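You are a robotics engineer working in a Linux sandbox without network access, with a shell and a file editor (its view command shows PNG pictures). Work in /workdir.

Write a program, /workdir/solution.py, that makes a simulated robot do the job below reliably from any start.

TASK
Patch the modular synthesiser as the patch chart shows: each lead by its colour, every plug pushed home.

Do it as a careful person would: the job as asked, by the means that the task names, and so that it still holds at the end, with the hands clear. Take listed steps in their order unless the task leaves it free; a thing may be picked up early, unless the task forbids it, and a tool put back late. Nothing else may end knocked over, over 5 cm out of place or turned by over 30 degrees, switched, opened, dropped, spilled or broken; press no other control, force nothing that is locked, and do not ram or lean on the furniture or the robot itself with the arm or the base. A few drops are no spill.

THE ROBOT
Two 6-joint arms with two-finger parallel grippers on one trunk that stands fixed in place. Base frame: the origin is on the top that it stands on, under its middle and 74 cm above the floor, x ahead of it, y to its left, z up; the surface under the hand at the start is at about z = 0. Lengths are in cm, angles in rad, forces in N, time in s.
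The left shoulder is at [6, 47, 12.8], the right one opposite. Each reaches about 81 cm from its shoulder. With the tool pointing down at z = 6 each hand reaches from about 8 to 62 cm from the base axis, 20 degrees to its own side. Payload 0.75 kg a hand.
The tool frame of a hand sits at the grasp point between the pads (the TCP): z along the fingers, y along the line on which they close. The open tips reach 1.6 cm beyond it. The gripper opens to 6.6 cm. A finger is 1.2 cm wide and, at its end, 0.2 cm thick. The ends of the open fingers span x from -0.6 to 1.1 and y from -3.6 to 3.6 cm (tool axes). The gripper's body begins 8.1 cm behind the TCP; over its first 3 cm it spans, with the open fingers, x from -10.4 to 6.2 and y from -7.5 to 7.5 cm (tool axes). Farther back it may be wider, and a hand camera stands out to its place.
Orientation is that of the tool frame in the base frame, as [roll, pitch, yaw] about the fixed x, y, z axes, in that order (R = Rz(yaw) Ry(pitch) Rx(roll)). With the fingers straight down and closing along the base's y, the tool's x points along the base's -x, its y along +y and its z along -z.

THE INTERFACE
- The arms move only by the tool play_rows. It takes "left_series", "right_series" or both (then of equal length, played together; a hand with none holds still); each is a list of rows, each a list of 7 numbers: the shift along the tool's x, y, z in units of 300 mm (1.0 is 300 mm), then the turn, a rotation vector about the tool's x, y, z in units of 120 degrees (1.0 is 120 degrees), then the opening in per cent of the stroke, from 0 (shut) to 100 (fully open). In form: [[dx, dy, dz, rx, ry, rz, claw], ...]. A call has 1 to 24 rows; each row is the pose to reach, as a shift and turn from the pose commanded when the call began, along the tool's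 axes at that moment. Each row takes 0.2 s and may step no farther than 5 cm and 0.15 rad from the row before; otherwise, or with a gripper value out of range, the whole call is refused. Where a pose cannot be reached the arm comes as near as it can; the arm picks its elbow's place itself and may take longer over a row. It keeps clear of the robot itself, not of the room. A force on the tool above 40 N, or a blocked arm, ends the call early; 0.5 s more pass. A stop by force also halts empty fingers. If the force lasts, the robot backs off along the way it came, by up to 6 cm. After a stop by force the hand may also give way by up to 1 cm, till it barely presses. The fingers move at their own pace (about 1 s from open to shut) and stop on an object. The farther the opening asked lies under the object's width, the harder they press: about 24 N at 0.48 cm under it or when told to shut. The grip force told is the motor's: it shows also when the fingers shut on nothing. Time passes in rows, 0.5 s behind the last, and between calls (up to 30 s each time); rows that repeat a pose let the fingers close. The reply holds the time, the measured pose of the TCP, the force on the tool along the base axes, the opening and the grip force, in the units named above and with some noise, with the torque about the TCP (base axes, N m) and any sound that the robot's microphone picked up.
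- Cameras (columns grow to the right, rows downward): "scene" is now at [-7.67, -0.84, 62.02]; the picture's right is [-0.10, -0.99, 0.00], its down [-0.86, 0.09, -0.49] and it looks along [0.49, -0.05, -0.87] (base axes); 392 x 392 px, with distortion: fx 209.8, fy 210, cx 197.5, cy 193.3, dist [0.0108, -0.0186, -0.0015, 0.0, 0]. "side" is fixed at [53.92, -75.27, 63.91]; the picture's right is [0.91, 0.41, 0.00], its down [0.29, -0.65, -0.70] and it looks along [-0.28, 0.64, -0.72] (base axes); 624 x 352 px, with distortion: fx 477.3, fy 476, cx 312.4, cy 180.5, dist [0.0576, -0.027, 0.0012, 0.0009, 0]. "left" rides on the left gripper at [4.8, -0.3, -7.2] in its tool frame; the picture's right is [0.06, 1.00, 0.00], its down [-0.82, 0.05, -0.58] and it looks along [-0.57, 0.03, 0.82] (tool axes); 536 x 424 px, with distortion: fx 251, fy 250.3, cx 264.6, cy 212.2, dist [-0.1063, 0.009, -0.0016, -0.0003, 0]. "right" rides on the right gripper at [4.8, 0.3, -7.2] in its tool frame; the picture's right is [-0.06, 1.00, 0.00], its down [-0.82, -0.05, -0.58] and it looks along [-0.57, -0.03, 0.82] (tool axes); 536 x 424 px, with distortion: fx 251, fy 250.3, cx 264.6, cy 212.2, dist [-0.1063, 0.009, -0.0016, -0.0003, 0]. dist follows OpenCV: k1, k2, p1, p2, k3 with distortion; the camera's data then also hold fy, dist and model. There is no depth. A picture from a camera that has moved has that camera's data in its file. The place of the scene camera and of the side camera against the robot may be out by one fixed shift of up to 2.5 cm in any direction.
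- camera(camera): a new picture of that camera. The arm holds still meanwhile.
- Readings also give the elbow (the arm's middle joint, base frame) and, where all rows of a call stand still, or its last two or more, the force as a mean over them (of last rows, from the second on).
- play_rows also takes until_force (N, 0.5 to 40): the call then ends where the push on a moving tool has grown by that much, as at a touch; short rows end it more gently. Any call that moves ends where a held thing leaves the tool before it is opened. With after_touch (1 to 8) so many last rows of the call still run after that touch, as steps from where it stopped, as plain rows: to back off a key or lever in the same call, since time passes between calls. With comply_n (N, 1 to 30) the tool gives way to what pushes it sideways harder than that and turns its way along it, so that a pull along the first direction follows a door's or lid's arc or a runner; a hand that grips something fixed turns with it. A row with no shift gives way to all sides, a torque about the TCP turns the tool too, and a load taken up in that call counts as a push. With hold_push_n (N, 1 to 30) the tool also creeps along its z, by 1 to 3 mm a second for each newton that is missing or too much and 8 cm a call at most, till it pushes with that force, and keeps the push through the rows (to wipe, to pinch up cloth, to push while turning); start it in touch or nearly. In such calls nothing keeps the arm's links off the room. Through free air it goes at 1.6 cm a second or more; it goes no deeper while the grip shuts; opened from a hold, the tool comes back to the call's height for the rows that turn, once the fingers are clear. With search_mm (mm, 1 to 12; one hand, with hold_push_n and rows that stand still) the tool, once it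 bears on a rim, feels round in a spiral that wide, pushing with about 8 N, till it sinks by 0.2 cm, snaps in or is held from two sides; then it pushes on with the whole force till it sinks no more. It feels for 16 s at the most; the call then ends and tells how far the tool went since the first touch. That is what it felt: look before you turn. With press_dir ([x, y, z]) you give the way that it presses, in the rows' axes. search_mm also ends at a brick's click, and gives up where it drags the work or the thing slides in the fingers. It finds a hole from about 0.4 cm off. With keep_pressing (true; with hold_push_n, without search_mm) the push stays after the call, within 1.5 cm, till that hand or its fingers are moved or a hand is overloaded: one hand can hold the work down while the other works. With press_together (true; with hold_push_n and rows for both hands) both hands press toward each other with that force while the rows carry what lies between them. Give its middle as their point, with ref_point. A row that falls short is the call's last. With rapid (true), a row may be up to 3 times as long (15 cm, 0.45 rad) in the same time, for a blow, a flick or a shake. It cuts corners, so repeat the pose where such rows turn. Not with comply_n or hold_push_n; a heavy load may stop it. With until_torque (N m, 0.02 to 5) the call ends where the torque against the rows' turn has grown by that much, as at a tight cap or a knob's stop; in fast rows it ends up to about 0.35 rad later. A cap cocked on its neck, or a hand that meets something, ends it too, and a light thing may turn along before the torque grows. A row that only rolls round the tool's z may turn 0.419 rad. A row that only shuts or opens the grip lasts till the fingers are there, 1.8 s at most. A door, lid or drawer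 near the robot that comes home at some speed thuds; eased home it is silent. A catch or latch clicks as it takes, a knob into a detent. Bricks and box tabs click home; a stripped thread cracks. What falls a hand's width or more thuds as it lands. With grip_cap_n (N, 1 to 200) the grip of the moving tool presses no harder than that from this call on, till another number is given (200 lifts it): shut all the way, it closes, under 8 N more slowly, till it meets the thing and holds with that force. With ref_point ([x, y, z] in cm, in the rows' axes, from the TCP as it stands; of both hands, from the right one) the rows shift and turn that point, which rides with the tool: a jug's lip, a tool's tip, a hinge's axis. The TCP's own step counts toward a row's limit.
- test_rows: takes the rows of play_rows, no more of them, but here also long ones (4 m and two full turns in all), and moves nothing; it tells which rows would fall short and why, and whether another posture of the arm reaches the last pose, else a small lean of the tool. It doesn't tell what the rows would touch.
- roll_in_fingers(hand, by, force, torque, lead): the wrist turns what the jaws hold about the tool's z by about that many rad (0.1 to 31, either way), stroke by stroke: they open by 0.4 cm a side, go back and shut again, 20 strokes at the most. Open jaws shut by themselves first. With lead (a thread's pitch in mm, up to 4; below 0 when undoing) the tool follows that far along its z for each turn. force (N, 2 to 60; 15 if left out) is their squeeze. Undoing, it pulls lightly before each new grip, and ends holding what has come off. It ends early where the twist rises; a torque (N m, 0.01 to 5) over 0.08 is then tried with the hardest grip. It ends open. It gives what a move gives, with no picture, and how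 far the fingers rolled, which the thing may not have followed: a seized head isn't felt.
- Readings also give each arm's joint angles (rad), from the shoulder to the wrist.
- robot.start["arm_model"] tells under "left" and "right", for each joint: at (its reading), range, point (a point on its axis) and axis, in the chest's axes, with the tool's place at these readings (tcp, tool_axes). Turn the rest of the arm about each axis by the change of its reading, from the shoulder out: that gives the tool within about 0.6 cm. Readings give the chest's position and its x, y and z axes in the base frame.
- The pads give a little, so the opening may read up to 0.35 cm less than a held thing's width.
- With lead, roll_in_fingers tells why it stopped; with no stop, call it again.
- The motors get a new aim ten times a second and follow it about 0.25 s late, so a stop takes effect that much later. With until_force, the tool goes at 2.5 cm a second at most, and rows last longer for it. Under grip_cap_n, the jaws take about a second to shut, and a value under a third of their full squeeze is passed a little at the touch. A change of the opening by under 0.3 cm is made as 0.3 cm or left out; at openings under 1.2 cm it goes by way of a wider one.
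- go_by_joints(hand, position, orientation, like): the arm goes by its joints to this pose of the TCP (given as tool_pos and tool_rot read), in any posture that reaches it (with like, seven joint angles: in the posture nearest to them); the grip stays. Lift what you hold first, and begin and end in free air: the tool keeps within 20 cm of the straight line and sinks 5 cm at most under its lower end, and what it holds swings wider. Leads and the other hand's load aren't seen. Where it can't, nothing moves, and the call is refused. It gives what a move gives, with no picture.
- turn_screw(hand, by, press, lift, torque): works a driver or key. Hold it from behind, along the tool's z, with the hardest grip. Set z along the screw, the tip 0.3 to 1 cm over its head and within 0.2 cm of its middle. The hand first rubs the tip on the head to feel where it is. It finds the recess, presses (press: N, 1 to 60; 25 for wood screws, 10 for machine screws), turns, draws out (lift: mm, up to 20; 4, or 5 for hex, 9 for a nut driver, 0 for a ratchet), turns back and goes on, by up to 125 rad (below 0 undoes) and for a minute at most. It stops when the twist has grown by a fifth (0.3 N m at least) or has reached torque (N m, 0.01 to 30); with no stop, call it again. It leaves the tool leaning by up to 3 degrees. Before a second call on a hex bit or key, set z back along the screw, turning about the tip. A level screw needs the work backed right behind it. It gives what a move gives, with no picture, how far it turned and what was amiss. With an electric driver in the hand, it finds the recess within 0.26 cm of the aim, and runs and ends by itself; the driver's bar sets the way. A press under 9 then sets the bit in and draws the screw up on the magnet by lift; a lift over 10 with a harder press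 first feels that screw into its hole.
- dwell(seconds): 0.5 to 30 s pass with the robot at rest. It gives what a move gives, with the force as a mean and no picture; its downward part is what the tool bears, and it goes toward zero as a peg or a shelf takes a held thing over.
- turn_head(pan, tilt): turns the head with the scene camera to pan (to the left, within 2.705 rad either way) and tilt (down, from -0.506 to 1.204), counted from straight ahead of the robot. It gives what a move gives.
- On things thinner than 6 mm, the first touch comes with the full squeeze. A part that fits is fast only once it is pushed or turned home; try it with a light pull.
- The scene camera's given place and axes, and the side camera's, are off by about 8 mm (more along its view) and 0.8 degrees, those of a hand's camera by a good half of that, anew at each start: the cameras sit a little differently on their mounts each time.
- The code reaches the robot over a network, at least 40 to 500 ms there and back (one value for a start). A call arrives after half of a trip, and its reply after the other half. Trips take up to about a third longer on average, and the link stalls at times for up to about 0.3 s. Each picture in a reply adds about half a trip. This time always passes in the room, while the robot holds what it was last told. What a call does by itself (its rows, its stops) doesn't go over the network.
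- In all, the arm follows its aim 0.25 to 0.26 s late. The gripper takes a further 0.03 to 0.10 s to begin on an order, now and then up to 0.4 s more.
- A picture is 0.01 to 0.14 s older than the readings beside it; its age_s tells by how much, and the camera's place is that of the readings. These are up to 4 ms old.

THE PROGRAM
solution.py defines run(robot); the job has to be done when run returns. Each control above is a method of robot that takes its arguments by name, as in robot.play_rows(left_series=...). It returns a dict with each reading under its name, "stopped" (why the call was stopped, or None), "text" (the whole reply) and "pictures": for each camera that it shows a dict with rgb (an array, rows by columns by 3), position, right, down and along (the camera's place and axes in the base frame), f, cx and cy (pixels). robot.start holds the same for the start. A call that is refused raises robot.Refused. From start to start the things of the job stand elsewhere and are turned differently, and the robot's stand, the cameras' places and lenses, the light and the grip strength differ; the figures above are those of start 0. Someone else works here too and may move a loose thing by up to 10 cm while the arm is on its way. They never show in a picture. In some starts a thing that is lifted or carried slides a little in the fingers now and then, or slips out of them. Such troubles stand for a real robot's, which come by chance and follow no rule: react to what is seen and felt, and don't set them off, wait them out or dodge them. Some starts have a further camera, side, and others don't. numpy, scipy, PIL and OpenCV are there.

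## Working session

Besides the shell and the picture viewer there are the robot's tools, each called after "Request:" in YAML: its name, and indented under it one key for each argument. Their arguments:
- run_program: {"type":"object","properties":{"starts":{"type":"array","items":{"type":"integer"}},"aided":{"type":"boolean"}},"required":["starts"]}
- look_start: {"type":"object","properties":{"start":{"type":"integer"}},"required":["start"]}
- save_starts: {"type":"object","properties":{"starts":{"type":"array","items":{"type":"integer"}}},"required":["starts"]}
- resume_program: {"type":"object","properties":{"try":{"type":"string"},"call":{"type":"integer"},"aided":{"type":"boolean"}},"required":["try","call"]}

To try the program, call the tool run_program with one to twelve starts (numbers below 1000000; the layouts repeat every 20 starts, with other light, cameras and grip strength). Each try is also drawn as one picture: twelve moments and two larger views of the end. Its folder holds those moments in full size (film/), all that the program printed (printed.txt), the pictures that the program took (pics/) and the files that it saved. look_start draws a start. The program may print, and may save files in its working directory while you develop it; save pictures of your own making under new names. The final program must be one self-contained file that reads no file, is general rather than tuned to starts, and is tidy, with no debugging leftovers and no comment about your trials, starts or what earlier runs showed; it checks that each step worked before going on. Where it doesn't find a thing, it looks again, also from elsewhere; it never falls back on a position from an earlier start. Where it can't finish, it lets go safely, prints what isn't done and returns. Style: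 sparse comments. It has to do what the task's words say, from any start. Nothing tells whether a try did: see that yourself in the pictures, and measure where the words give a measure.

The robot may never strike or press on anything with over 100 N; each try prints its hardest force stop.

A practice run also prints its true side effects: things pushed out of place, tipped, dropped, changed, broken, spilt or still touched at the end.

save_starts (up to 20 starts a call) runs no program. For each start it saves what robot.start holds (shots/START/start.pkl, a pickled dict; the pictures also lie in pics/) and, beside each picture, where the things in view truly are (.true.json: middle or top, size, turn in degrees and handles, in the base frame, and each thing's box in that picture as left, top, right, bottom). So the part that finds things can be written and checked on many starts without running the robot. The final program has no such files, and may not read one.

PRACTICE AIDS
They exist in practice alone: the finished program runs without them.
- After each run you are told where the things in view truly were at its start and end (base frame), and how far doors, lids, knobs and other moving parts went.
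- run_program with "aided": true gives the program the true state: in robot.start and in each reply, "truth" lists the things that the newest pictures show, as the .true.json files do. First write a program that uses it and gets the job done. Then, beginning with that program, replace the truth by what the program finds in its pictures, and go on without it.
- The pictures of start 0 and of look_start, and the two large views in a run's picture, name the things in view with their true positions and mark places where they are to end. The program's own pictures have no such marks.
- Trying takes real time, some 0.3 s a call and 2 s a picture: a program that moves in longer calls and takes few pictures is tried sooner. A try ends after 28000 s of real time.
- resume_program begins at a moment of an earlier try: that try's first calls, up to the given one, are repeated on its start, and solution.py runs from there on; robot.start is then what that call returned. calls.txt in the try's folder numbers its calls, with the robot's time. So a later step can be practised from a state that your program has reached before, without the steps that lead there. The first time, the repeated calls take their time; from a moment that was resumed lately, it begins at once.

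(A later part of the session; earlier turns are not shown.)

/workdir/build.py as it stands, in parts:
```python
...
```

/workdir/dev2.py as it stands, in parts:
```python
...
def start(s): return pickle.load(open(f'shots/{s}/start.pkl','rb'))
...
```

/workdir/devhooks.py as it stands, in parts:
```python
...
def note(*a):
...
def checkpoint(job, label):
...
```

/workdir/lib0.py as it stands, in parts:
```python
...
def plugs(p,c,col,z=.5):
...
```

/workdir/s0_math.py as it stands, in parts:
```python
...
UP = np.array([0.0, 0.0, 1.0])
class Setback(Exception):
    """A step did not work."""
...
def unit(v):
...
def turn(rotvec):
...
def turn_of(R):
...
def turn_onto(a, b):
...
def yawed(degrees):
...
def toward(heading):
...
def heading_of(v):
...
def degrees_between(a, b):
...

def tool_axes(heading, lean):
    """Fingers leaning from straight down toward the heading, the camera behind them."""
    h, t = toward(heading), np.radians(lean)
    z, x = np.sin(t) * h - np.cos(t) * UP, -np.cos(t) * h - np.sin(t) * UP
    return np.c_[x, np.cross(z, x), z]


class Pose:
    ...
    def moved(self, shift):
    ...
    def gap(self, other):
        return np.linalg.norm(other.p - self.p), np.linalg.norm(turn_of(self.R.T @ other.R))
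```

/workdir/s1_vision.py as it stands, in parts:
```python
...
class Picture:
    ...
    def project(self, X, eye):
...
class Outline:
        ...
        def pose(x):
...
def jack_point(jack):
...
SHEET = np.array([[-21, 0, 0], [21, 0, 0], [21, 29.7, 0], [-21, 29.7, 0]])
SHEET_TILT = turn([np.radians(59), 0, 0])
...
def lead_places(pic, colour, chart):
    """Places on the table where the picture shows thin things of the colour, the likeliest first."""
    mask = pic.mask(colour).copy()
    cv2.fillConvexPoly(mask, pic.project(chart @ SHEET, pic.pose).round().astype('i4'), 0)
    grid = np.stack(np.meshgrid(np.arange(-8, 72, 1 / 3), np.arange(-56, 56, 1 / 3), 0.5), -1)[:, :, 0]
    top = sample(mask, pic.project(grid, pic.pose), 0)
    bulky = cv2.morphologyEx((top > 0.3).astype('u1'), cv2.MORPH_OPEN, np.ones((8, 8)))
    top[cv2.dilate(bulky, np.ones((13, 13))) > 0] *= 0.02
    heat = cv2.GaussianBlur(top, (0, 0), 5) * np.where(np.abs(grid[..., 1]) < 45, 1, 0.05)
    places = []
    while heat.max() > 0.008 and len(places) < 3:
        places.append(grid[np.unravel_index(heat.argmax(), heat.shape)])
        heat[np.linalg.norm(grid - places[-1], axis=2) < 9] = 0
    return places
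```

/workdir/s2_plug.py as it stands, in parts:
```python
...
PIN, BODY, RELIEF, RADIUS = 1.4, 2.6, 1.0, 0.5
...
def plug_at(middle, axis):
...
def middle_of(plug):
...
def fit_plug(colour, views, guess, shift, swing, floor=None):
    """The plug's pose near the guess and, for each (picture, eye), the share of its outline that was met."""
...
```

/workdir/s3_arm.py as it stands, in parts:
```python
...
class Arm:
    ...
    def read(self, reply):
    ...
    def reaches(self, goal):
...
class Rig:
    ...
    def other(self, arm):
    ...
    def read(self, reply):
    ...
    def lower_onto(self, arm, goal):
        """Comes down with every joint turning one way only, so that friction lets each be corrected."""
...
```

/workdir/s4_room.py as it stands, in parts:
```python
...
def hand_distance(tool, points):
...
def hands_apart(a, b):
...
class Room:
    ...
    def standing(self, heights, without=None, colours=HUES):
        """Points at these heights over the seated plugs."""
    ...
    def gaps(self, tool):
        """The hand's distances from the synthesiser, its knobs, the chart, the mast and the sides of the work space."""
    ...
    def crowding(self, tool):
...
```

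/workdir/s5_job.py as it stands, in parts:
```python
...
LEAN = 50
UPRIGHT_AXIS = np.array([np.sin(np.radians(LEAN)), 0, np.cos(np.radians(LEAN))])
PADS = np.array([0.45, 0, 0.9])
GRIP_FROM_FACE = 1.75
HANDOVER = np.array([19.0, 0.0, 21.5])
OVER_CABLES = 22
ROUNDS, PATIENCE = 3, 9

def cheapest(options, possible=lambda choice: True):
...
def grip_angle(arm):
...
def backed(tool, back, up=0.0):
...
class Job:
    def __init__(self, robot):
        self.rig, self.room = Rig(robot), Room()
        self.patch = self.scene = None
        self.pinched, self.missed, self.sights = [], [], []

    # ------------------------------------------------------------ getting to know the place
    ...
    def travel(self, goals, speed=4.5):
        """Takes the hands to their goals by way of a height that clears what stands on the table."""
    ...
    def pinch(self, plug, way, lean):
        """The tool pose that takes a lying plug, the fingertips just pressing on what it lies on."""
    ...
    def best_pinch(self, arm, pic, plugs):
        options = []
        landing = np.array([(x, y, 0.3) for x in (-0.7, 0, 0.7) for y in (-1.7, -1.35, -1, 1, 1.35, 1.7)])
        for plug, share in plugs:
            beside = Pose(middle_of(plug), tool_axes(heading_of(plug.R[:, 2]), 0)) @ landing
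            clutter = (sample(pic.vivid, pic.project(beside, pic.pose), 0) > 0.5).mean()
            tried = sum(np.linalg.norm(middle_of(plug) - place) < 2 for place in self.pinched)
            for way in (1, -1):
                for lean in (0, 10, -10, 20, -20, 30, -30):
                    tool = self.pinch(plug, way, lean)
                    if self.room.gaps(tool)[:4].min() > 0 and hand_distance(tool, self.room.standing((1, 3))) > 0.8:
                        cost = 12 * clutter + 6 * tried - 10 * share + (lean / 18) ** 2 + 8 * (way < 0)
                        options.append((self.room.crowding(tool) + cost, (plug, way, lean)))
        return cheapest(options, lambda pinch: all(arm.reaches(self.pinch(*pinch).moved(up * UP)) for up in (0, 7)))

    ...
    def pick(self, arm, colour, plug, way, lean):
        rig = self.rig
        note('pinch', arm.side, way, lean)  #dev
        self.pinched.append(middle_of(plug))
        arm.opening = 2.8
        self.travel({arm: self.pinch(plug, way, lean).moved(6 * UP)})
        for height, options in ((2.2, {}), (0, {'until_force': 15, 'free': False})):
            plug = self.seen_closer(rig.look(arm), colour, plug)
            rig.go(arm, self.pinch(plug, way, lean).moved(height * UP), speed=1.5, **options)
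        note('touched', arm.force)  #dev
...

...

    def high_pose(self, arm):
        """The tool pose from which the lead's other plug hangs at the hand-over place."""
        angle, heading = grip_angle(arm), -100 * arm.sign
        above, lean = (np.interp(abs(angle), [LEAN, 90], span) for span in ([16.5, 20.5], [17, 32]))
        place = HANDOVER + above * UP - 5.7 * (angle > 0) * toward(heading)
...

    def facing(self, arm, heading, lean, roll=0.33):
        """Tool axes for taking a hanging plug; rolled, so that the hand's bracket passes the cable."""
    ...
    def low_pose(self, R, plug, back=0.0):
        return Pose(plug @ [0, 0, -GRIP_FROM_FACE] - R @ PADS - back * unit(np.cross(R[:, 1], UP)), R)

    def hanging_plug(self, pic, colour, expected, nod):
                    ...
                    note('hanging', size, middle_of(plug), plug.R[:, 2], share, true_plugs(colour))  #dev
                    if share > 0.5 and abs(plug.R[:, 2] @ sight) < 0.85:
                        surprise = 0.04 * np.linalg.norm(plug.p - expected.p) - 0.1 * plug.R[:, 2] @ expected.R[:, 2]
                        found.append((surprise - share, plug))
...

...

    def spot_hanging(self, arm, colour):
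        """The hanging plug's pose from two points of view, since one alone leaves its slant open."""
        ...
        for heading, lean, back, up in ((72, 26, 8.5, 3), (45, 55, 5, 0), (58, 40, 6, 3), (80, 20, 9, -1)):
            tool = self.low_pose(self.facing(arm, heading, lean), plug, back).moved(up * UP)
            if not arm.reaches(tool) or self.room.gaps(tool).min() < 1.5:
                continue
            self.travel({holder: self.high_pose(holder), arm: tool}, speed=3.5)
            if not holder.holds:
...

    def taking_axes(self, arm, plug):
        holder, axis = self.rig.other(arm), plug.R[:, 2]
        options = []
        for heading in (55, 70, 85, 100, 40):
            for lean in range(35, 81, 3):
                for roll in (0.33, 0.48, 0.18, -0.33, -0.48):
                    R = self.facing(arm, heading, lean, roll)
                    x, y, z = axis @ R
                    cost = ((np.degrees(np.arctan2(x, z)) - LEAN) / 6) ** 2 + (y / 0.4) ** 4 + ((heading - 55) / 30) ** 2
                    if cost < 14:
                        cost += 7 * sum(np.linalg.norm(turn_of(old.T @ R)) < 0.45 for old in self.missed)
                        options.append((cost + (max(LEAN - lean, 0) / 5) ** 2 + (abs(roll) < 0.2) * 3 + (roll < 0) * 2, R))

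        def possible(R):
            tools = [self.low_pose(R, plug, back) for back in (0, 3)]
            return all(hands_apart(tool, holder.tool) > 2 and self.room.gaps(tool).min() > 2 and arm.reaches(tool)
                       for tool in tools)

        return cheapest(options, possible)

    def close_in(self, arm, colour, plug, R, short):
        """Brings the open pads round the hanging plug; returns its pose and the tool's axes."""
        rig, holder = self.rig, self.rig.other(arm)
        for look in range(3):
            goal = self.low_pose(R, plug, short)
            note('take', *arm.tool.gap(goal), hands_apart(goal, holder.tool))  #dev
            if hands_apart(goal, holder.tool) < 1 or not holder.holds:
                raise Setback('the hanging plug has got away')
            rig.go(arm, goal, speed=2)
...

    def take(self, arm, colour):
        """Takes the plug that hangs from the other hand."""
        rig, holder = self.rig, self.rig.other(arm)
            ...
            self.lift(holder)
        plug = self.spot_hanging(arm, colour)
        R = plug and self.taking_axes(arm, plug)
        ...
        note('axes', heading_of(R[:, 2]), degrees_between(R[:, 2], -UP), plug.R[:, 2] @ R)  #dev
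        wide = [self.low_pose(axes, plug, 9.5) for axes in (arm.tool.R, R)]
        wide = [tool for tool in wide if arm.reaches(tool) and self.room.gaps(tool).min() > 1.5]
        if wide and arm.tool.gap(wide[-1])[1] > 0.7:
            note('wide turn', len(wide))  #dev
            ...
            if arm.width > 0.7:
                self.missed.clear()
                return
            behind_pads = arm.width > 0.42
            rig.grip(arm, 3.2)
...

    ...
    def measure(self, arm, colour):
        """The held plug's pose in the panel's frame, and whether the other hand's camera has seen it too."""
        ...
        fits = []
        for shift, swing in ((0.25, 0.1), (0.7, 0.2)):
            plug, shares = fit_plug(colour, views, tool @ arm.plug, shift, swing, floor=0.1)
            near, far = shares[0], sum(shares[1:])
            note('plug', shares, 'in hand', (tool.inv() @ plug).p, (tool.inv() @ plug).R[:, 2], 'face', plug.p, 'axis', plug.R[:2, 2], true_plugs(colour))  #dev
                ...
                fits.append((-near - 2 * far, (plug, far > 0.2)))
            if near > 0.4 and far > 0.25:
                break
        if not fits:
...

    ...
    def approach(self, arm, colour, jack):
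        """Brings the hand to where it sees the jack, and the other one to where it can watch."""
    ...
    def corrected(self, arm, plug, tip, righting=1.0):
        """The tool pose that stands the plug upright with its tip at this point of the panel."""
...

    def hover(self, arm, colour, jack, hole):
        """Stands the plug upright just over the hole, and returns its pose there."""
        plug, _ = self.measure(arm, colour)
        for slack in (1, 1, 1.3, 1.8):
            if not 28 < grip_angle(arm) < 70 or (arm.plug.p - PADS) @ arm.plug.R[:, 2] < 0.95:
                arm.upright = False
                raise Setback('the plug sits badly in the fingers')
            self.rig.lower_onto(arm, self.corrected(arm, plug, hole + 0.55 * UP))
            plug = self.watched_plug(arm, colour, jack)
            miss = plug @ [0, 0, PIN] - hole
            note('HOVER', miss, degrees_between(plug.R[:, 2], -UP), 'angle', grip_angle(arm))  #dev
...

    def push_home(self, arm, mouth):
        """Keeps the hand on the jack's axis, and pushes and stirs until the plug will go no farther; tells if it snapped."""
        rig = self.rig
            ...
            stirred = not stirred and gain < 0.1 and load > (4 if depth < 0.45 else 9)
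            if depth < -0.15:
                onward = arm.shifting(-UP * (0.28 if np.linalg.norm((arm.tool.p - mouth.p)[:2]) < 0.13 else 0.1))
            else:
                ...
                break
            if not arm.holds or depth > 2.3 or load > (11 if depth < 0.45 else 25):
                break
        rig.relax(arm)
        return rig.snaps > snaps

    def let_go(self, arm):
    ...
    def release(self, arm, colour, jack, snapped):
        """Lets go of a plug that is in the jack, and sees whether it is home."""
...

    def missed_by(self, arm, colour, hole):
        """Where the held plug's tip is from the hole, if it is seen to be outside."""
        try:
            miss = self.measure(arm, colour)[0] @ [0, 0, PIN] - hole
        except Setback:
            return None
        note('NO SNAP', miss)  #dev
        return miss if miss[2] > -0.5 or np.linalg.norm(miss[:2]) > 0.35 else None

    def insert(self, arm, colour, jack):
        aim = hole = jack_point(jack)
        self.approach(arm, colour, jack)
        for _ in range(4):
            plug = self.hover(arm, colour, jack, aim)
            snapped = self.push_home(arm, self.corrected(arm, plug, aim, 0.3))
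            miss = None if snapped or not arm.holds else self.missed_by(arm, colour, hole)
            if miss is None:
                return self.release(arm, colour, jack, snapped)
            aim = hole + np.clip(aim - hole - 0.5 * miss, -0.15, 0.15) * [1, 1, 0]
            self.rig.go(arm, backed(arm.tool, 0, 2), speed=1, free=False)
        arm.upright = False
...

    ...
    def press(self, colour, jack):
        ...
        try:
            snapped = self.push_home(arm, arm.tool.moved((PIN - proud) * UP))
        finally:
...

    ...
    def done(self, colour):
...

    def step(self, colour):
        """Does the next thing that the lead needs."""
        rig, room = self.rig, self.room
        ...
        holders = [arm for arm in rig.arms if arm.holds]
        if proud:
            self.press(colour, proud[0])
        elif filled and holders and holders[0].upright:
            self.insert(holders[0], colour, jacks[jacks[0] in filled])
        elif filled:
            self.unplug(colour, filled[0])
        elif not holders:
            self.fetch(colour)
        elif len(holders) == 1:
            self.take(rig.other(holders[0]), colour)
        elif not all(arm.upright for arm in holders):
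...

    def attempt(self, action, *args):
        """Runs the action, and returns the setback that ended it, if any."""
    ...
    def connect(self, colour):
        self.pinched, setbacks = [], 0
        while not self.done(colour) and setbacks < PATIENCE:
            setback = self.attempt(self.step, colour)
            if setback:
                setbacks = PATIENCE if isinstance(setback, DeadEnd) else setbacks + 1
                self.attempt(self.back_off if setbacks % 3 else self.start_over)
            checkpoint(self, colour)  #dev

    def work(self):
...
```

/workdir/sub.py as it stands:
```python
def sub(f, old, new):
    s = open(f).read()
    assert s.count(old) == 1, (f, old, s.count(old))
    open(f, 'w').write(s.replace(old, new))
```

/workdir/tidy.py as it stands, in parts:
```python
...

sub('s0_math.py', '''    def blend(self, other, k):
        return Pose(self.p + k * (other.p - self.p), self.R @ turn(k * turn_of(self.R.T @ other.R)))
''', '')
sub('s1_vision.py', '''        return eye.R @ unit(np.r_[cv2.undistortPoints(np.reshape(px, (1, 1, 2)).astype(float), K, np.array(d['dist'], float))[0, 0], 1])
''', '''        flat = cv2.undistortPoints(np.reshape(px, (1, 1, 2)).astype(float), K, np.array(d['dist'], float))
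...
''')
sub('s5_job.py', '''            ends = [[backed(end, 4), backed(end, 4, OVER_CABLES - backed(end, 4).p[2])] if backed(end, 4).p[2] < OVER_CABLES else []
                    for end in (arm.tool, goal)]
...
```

```bash
cd /workdir && mkdir -p old/v33 && cp s*_*.py old/v33/ && cat > p34.py <<'E'
from sub import sub
f='s5_job.py'
sub(f,"ROUNDS, PATIENCE = 3, 9","ROUNDS, PATIENCE = 2, 16")
sub(f,"""        self.pinched, self.missed, self.sights = [], [], []
""","""        self.pinched, self.missed, self.sights, self.pressed = [], [], [], []
        self.swing = 0
""")
# picking
sub(f,"""            tried = sum(np.linalg.norm(middle_of(plug) - place) < 2 for place in self.pinched)
            for way in (1, -1):
                for lean in (0, 10, -10, 20, -20, 30, -30):
                    tool = self.pinch(plug, way, lean)
                    if self.room.gaps(tool)[:4].min() > 0 and hand_distance(tool, self.room.standing((1, 3))) > 0.8:
                        cost = 12 * clutter + 6 * tried - 10 * share + (lean / 18) ** 2 + 8 * (way < 0)
                        options.append((self.room.crowding(tool) + cost, (plug, way, lean)))
""","""            for way, lean in product((1, -1), (0, 10, -10, 20, -20, 30, -30)):
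                tool = self.pinch(plug, way, lean)
                if self.room.gaps(tool)[:4].min() > 0 and hand_distance(tool, self.room.standing((1, 3))) > 0.8:
                    tried = sum(4 + 4 * (angle < 0.25) for shift, angle in map(tool.gap, self.pinched) if shift < 2.5)
                    cost = 12 * clutter + tried - 10 * share + (lean / 18) ** 2 + 8 * (way < 0)
                    options.append((self.room.crowding(tool) + cost, (plug, way, lean)))
""")
sub(f,"""        self.pinched.append(middle_of(plug))
""","""        self.pinched.append(self.pinch(plug, way, lean))
""")
# hand to hand
sub(f,"""        angle, heading = grip_angle(arm), -100 * arm.sign
""","""        angle, heading = grip_angle(arm), (self.swing - 100) * arm.sign
""")
sub(f,"""        return Pose(plug @ [0, 0, -GRIP_FROM_FACE] - R @ PADS - back * unit(np.cross(R[:, 1], UP)), R)
""","""        \"\"\"The tool pose that takes the hanging plug, or that is so far back from it, between the planes of the pads.\"\"\"
        square = R @ np.cross(UPRIGHT_AXIS, [0, 1, 0])
        inward = unit(square - square[2] * (UP - R[2, 1] * R[:, 1]))
        return Pose(plug @ [0, 0, -GRIP_FROM_FACE] - R @ PADS - back * inward, R)
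""")
sub(f,"""                    if share > 0.5 and abs(plug.R[:, 2] @ sight) < 0.85:
""","""                    if share > (0.5 if axis is axes[0] else 0.66) and abs(plug.R[:, 2] @ sight) < 0.85 and plug.R[2, 2] < 0.3:
""")
sub(f,"""        holder, axis = self.rig.other(arm), plug.R[:, 2]
        options = []
        for heading in (55, 70, 85, 100, 40):
            for lean in range(35, 81, 3):
                for roll in (0.33, 0.48, 0.18, -0.33, -0.48):
                    R = self.facing(arm, heading, lean, roll)
                    x, y, z = axis @ R
                    cost = ((np.degrees(np.arctan2(x, z)) - LEAN) / 6) ** 2 + (y / 0.4) ** 4 + ((heading - 55) / 30) ** 2
                    if cost < 14:
                        cost += 7 * sum(np.linalg.norm(turn_of(old.T @ R)) < 0.45 for old in self.missed)
                        options.append((cost + (max(LEAN - lean, 0) / 5) ** 2 + (abs(roll) < 0.2) * 3 + (roll < 0) * 2, R))

        def possible(R):
            tools = [self.low_pose(R, plug, back) for back in (0, 3)]
            return all(hands_apart(tool, holder.tool) > 2 and self.room.gaps(tool).min() > 2 and arm.reaches(tool)
                       for tool in tools)

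        return cheapest(options, possible)
""","""        holder, axis = self.rig.other(arm), plug.R[:, 2]
        options = []
        for heading, lean, roll in product((55, 70, 85, 100, 40), range(35, 81, 3), (0.33, 0.48, 0.18, -0.33, -0.48)):
            R = self.facing(arm, heading, lean, roll)
            x, y, z = axis @ R
            cost = ((np.degrees(np.arctan2(x, z)) - LEAN) / 6) ** 2 + (y / 0.4) ** 4 + ((heading - 55) / 30) ** 2
            if cost < 14:
                options.append((cost + (max(LEAN - lean, 0) / 5) ** 2 + (abs(roll) < 0.2) * 3 + (roll < 0) * 2, R))
        # A kinked cable holds its plug far aslant: then any way round the plug's axis will do that clears the cable.
        cable = np.linspace(plug @ [0, 0, -7], holder.tool @ holder.plug @ [0, 0, -7], 8)
        for around in np.radians(range(0, 360, 15)) if degrees_between(axis, -UP) > 35 else ():
            R = turn(around * axis) @ turn_onto(UPRIGHT_AXIS, axis)
            unusual = np.linalg.norm(turn_of(self.facing(arm, 55, LEAN).T @ R))
            tight = max(2 - hand_distance(self.low_pose(R, plug), cable), 0)
            if unusual < 2:
                options.append((3 + unusual ** 2 + 2 * tight ** 2, R))

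        def possible(R):
            tools = [self.low_pose(R, plug, back) for back in (0, 3)]
            return all(hands_apart(tool, holder.tool) > 2 and self.room.gaps(tool).min() > 2 and arm.reaches(tool)
                       for tool in tools)

        def tried(R):
            return sum(np.linalg.norm(turn_of(old.T @ R)) < 0.45 for old in self.missed)

        return cheapest([(cost + 7 * tried(R), R) for cost, R in options], possible)
""")
sub(f,"""                self.missed.clear()
                return
""","""                self.missed, self.swing = [], 0
                return
""")
# measuring
sub(f,"""        for shift, swing in ((0.25, 0.1), (0.7, 0.2)):
            plug, shares = fit_plug(colour, views, tool @ arm.plug, shift, swing, floor=0.1)
""","""        for shift, swing, swivel in ((0.25, 0.1, 0), (0.7, 0.2, 0), (0.5, 0.15, 0.4), (0.5, 0.15, -0.4)):
            Q = turn([0, swivel, 0])
            plug, shares = fit_plug(colour, views, tool @ Pose(PADS - Q @ PADS, Q) @ arm.plug, shift, swing, floor=0.1)
""")
sub(f,"""            if near > 0.4 and far > 0.25:
""","""            if near > 0.4 and (far > 0.25 or shift > 0.6):
""")
sub(f,"""        plug, _ = self.measure(arm, colour)
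        for slack in (1, 1, 1.3, 1.8):
            if not 28 < grip_angle(arm) < 70 or (arm.plug.p - PADS) @ arm.plug.R[:, 2] < 0.95:
                arm.upright = False
                raise Setback('the plug sits badly in the fingers')
            self.rig.lower_onto(arm, self.corrected(arm, plug, hole + 0.55 * UP))
""","""        plug, _ = self.measure(arm, colour)
        for slack in (1, 1, 1.3, 1.8):
            goal = self.corrected(arm, plug, hole + 0.55 * UP)
            if not self.sits_well(arm, goal):
                arm.upright = False
                raise Setback('the plug sits badly in the fingers')
            self.rig.lower_onto(arm, goal)
""")
sub(f,'''    def hover(self, arm, colour, jack, hole):
''','''    def sits_well(self, arm, goal):
        """Whether the grip will do for pushing the plug in; a poorer one has to do once the lead's other end is in."""
        least, most = (28, 68) if self.rig.other(arm).holds else (15, 80)
        clear = self.room.gaps(backed(goal, 0, -1.9))[0] > 0 or grip_angle(arm) < 68
        return least < grip_angle(arm) < most and clear and (arm.plug.p - PADS) @ arm.plug.R[:, 2] > 0.95

    def hover(self, arm, colour, jack, hole):
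''')
sub(f,'''    def push_home(self, arm, mouth):
''','''    def tip_outside(self, arm, colour, depth):
        """The held plug's tip in the panel's frame, if it is seen to be less deep than this."""
        try:
            tip = self.measure(arm, colour)[0] @ [0, 0, PIN]
        except Setback:
            return None
        note('TIP', tip)  #dev
        return tip if tip[2] > -depth else None

    def push_home(self, arm, colour, mouth):
''')
sub(f,"""            if depth < -0.15:
                onward""","""            on_rim = stirred and depth < 0.33
            if depth < -0.15:
                onward""")
sub(f,"""            if not arm.holds or depth > 2.3 or load > (11 if depth < 0.45 else 25):
                break
""","""            if not arm.holds or depth > 2.3 or load > (11 if depth < 0.45 else 25):
                break
            if on_rim and (gain < 0.15 or self.tip_outside(arm, colour, 0.12) is not None):
                break
""")
sub(f,'''    def missed_by(self, arm, colour, hole):
        """Where the held plug's tip is from the hole, if it is seen to be outside."""
        try:
            miss = self.measure(arm, colour)[0] @ [0, 0, PIN] - hole
        except Setback:
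            return None
        note('NO SNAP', miss)  #dev
        return miss if miss[2] > -0.5 or np.linalg.norm(miss[:2]) > 0.35 else None

''','')
sub(f,"""        aim = hole = jack_point(jack)
        self.approach(arm, colour, jack)
        for _ in range(4):
            plug = self.hover(arm, colour, jack, aim)
            snapped = self.push_home(arm, self.corrected(arm, plug, aim, 0.3))
            miss = None if snapped or not arm.holds else self.missed_by(arm, colour, hole)
            if miss is None:
                return self.release(arm, colour, jack, snapped)
            aim = hole + np.clip(aim - hole - 0.5 * miss, -0.15, 0.15) * [1, 1, 0]
""","""        aim = hole = jack_point(jack) + DRIFT * [-arm.sign, -1, 0]
        self.approach(arm, colour, jack)
        for _ in range(5):
            plug = self.hover(arm, colour, jack, aim)
            if colour not in self.room.plugs.values() and not self.rig.other(arm).holds:
                raise Setback('the other plug has slipped out')
            snapped = self.push_home(arm, colour, self.corrected(arm, plug, aim, 0.3))
            tip = None if snapped or not arm.holds else self.tip_outside(arm, colour, 0.5)
            if tip is None:
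                return self.release(arm, colour, jack, snapped)
            aim = hole + np.clip(aim - hole - 0.5 * (tip - hole), -0.15, 0.15) * [1, 1, 0]
""")
sub(f,"""OVER_CABLES = 22
""","""DRIFT = np.array([-0.03, 0.04, 0])
OVER_CABLES = 22
""")
sub(f,"snapped = self.push_home(arm, arm.tool.moved((PIN - proud) * UP))","snapped = self.push_home(arm, colour, arm.tool.moved((PIN - proud) * UP))")
sub(f,"""        if proud:
            self.press(colour, proud[0])
        elif filled and holders and holders[0].upright:
            self.insert(holders[0], colour, jacks[jacks[0] in filled])
        elif filled:
""","""        if proud:
            self.pressed.append(proud[0])
            (self.press if self.pressed.count(proud[0]) % 3 else self.unplug)(colour, proud[0])
        elif filled and holders and holders[0].upright:
            self.insert(holders[0], colour, jacks[jacks[0] in filled])
        elif filled and holders:
            self.let_go(holders[0])
        elif filled:
""")
sub(f,"""        self.pinched, setbacks = [], 0
        while not self.done(colour) and setbacks < PATIENCE:
            setback = self.attempt(self.step, colour)
            if setback:
                setbacks = PATIENCE if isinstance(setback, DeadEnd) else setbacks + 1
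                self.attempt(self.back_off if setbacks % 3 else self.start_over)
            checkpoint(self, colour)  #dev
""","""        self.pinched, self.missed, patience, in_a_row = [], [], PATIENCE, 0
        while patience and not self.done(colour):
            self.swing = SWINGS[in_a_row % len(SWINGS)]
            setback = self.attempt(self.step, colour)
            in_a_row = in_a_row + 1 if setback else 0
            if setback:
                patience = 0 if isinstance(setback, DeadEnd) else patience - 1
                self.attempt(self.back_off if patience and in_a_row % len(SWINGS) else self.start_over)
            checkpoint(self, colour)  #dev
""")
sub(f,"""                self.missed, self.swing = [], 0
                return
""","""                self.missed.clear()
                return
""")
sub(f,"""ROUNDS, PATIENCE = 2, 16""","""SWINGS = (0, 35, 70, 0)
ROUNDS, PATIENCE = 2, 16""")
f='s1_vision.py'
sub(f,"""    cv2.fillConvexPoly(mask, pic.project(chart @ SHEET, pic.pose).round().astype('i4'), 0)
""","""    sheet = chart @ np.linspace(*(np.linspace(SHEET[a], SHEET[b], 15) for a, b in ((0, 1), (3, 2))), 15).reshape(-1, 3)
    sheet = sheet[(sheet - pic.pose.p) @ pic.pose.R[:, 2] > 3]
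    if len(sheet):
        cv2.fillConvexPoly(mask, cv2.convexHull(pic.project(sheet, pic.pose).round().astype('i4')), 0)
""")
E
python3 p34.py && python3 build.py && grep -n "swing" s5_job.py
```

```text
1788 lines
43:        self.swing = 0
249:        for swing, lean in product(range(-90, 91, 30), range(-60, 61, 15)):
250:            R = tool_axes(heading_of(-arm.tool.R[:, 0]) + swing, lean)
253:            options.append(((kink / 35) ** 2 + (swing / 70) ** 2 + 3 * self.room.crowding(stops[0]), stops))
284:        angle, heading = grip_angle(arm), (self.swing - 100) * arm.sign
323:        """The hanging plug, if it is seen, once it has stopped swinging; and the picture of it."""
465:        for panel, shift, swing in guesses:
466:            eye, met, share = PANEL.fit(pic, panel.inv() @ pic.pose, shift, swing)
492:        for shift, swing, swivel in ((0.25, 0.1, 0), (0.7, 0.2, 0), (0.5, 0.15, 0.4), (0.5, 0.15, -0.4)):
494:            plug, shares = fit_plug(colour, views, tool @ Pose(PADS - Q @ PADS, Q) @ arm.plug, shift, swing, floor=0.1)
523:        for swing in (0, 15, 30, 45):
524:            heading = self.room.ahead() - swing * arm.sign
526:            options.append((swing, Pose(place, tool_axes(heading, 42))))
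553:        for swing in (0, 10, -10, 20, -20, 30, -30):
554:            R = tool_axes(self.room.ahead() / 2 - 20 * arm.sign + swing, LEAN)
557:            options.append(((swing / 20) ** 2 + 5 * tight ** 2, tool))
841:            self.swing = SWINGS[in_a_row % len(SWINGS)]
```

```bash
cd /workdir && cat > p35.py <<'E'
from sub import sub
f='s5_job.py'
sub(f,"""        self.swing = 0
""","")
sub(f,"""    def high_pose(self, arm):""","""    def high_pose(self, arm, swing=0):""")
sub(f,"(self.swing - 100)","(swing - 100)")
sub(f,"""        \"\"\"The tool pose that takes the hanging plug, or that is so far back from it, between the planes of the pads.\"\"\"
        square = R @ np.cross(UPRIGHT_AXIS, [0, 1, 0])
        inward = unit(square - square[2] * (UP - R[2, 1] * R[:, 1]))
        return Pose(plug @ [0, 0, -GRIP_FROM_FACE] - R @ PADS - back * inward, R)
""","""        return Pose(plug @ [0, 0, -GRIP_FROM_FACE] - R @ (PADS + back * np.cross(UPRIGHT_AXIS, [0, 1, 0])), R)
""")
sub(f,"def spot_hanging(self, arm, colour):","def spot_hanging(self, arm, colour, swing):")
sub(f,"""            tool = self.low_pose(self.facing(arm, heading, lean), plug, back).moved(up * UP)
""","""            tool = self.low_pose(self.facing(arm, heading, lean), plug).moved(up * UP - back * toward(-heading * arm.sign))
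""")
sub(f,"self.travel({holder: self.high_pose(holder), arm: tool}, speed=3.5)","self.travel({holder: self.high_pose(holder, swing), arm: tool}, speed=3.5)")
sub(f,'''    def take(self, arm, colour):
        """Takes the plug that hangs from the other hand."""''','''    def take(self, arm, colour, swing):
        """Takes the plug that hangs from the other hand, which shows it turned by so many degrees."""''')
sub(f,"plug = self.spot_hanging(arm, colour)","plug = self.spot_hanging(arm, colour, swing)")
sub(f,"""        wide = [self.low_pose(axes, plug, 9.5) for axes in (arm.tool.R, R)]
        wide = [tool for tool in wide if arm.reaches(tool) and self.room.gaps(tool).min() > 1.5]
""","""        wide = [tool for tool in (self.low_pose(axes, plug, 9.5) for axes in (arm.tool.R, R)) if self.free_for(arm, tool)]
""")
sub(f,"""        def possible(R):
            tools = [self.low_pose(R, plug, back) for back in (0, 3)]
            return all(hands_apart(tool, holder.tool) > 2 and self.room.gaps(tool).min() > 2 and arm.reaches(tool)
                       for tool in tools)

        def tried(R):
            return sum(np.linalg.norm(turn_of(old.T @ R)) < 0.45 for old in self.missed)

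        return cheapest([(cost + 7 * tried(R), R) for cost, R in options], possible)
""","""        options = [(cost + 7 * sum(angle_between(old, R) < 0.45 for old in self.missed), R) for cost, R in options]
        return cheapest(options, lambda R: all(self.free_for(arm, self.low_pose(R, plug, back)) for back in (0, 3)))
""")
sub(f,"unusual = np.linalg.norm(turn_of(self.facing(arm, 55, LEAN).T @ R))","unusual = angle_between(self.facing(arm, 55, LEAN), R)")
sub(f,'''    def taking_axes(self, arm, plug):
''','''    def free_for(self, arm, tool):
        return hands_apart(tool, self.rig.other(arm).tool) > 2 and self.room.gaps(tool).min() > 1.8 and arm.reaches(tool)

    def taking_axes(self, arm, plug):
''')
sub(f,'''    def step(self, colour):
        """Does the next thing that the lead needs."""''','''    def step(self, colour, failures):
        """Does the next thing that the lead needs, after so many failures in a row."""''')
sub(f,"self.take(rig.other(holders[0]), colour)","self.take(rig.other(holders[0]), colour, SWINGS[failures % len(SWINGS)])")
sub(f,"""            self.swing = SWINGS[in_a_row % len(SWINGS)]
            setback = self.attempt(self.step, colour)
""","""            setback = self.attempt(self.step, colour, in_a_row)
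""")
sub(f,"""DRIFT = np.array([-0.03, 0.04, 0])
""","")
sub(f,"""        aim = hole = jack_point(jack) + DRIFT * [-arm.sign, -1, 0]
""","""        # The soft arm lets the tip drift a little inward and ahead on its way down.
        aim = hole = jack_point(jack) + [0.03 * arm.sign, -0.04, 0]
""")
f='s0_math.py'
sub(f,"""def tool_axes(heading, lean):""","""def angle_between(A, B):
    return np.linalg.norm(turn_of(A.T @ B))


def tool_axes(heading, lean):""")
sub(f,"np.linalg.norm(turn_of(self.R.T @ other.R))","angle_between(self.R, other.R)")
E
python3 p35.py && python3 build.py && cat > t47.py <<'E'
exec(open('dev2.py').read())
note=lambda *a:None
S=start(0)
class FR: start=S
job=Job(FR); room=job.room; rig=job.rig
room.synth=Pose([33,0,5],yawed(np.array(-90.))); room.chart=Pose([55,0,0],yawed(np.array(-90.))@SHEET_TILT)
holder,arm=rig.left,rig.right
holder.plug=plug_at(PADS + (GRIP_FROM_FACE - BODY / 2) * UPRIGHT_AXIS, UPRIGHT_AXIS)
for sw in (0,35,70):
    holder.tool=job.high_pose(holder,sw); print('swing',sw,holder.reaches(holder.tool),room.gaps(holder.tool).round(1))
holder.tool=job.high_pose(holder,0)
for tilt in (0,30,50,70,90):
    row=[]
    for g in range(0,360,45):
        ax=-np.cos(np.radians(tilt))*UP+np.sin(np.radians(tilt))*toward(g)
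        plug=plug_at(HANDOVER+ax*np.radians(tilt)*3+UP*3*np.radians(tilt),ax)
        t=time.time(); R=job.taking_axes(arm,plug)
        if R is None: row.append(f'{g}: none'); continue
        x,y,z=ax@R
        row.append(f'{g}: h{heading_of(R[:,2]):.0f} l{degrees_between(R[:,2],-UP):.0f} yz{R[2,1]:.1f} a{np.degrees(np.arctan2(x,z)):.0f} y{y:.1f}')
    print(tilt,' | '.join(row), round(time.time()-t,1))
E
python3 t47.py
```

```text
1782 lines
swing 0 True [32.  32.7 45.2 17.  39.7]
swing 35 True [32.7 34.5 49.8 12.6 40. ]
swing 70 True [33.6 36.  52.6  8.8 42.6]
0 0: h40 l53 yz-0.3 a50 y0.3 | 45: h40 l53 yz-0.3 a50 y0.3 | 90: h40 l53 yz-0.3 a50 y0.3 | 135: h40 l53 yz-0.3 a50 y0.3 | 180: h40 l53 yz-0.3 a50 y0.3 | 225: h40 l53 yz-0.3 a50 y0.3 | 270: h40 l53 yz-0.3 a50 y0.3 | 315: h40 l53 yz-0.3 a50 y0.3 0.0
30 0: h48 l69 yz-0.3 a51 y-0.1 | 45: h52 l81 yz-0.3 a50 y0.2 | 90: h67 l81 yz-0.3 a48 y0.4 | 135: h67 l58 yz0.3 a51 y0.2 | 180: h106 l55 yz0.5 a52 y0.0 | 225: h126 l50 yz0.5 a61 y-0.0 | 270: h14 l50 yz-0.5 a63 y0.1 | 315: h21 l58 yz-0.5 a51 y-0.0 0.0
50 0: h49 l78 yz-0.5 a50 y-0.3 | 45: h94 l78 yz-0.5 a50 y-0.3 | 90: h45 l81 yz0.5 a50 y0.2 | 135: h79 l73 yz0.5 a51 y0.3 | 180: h108 l53 yz0.5 a51 y0.4 | 225: h155 l45 yz0.7 a50 y-0.0 | 270: h-26 l56 yz-0.7 a50 y-0.0 | 315: h21 l58 yz-0.5 a49 y-0.4 0.0
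70 0: h42 l98 yz-0.8 a50 y-0.0 | 45: h66 l116 yz-0.4 a50 y0.0 | 90: h45 l81 yz0.5 a36 y0.5 | 135: h85 l82 yz0.9 a50 y0.0 | 180: h126 l66 yz0.9 a50 y-0.0 | 225: h172 l72 yz0.9 a50 y-0.0 | 270: none | 315: h9 l62 yz-0.9 a50 y-0.0 0.0
90 0: h46 l113 yz-0.9 a50 y0.0 | 45: h48 l140 yz-0.0 a50 y0.0 | 90: none | 135: h85 l96 yz1.0 a50 y0.0 | 180: h131 l79 yz1.0 a50 y0.0 | 225: none | 270: none | 315: h1 l69 yz-0.9 a50 y-0.0 0.0
```

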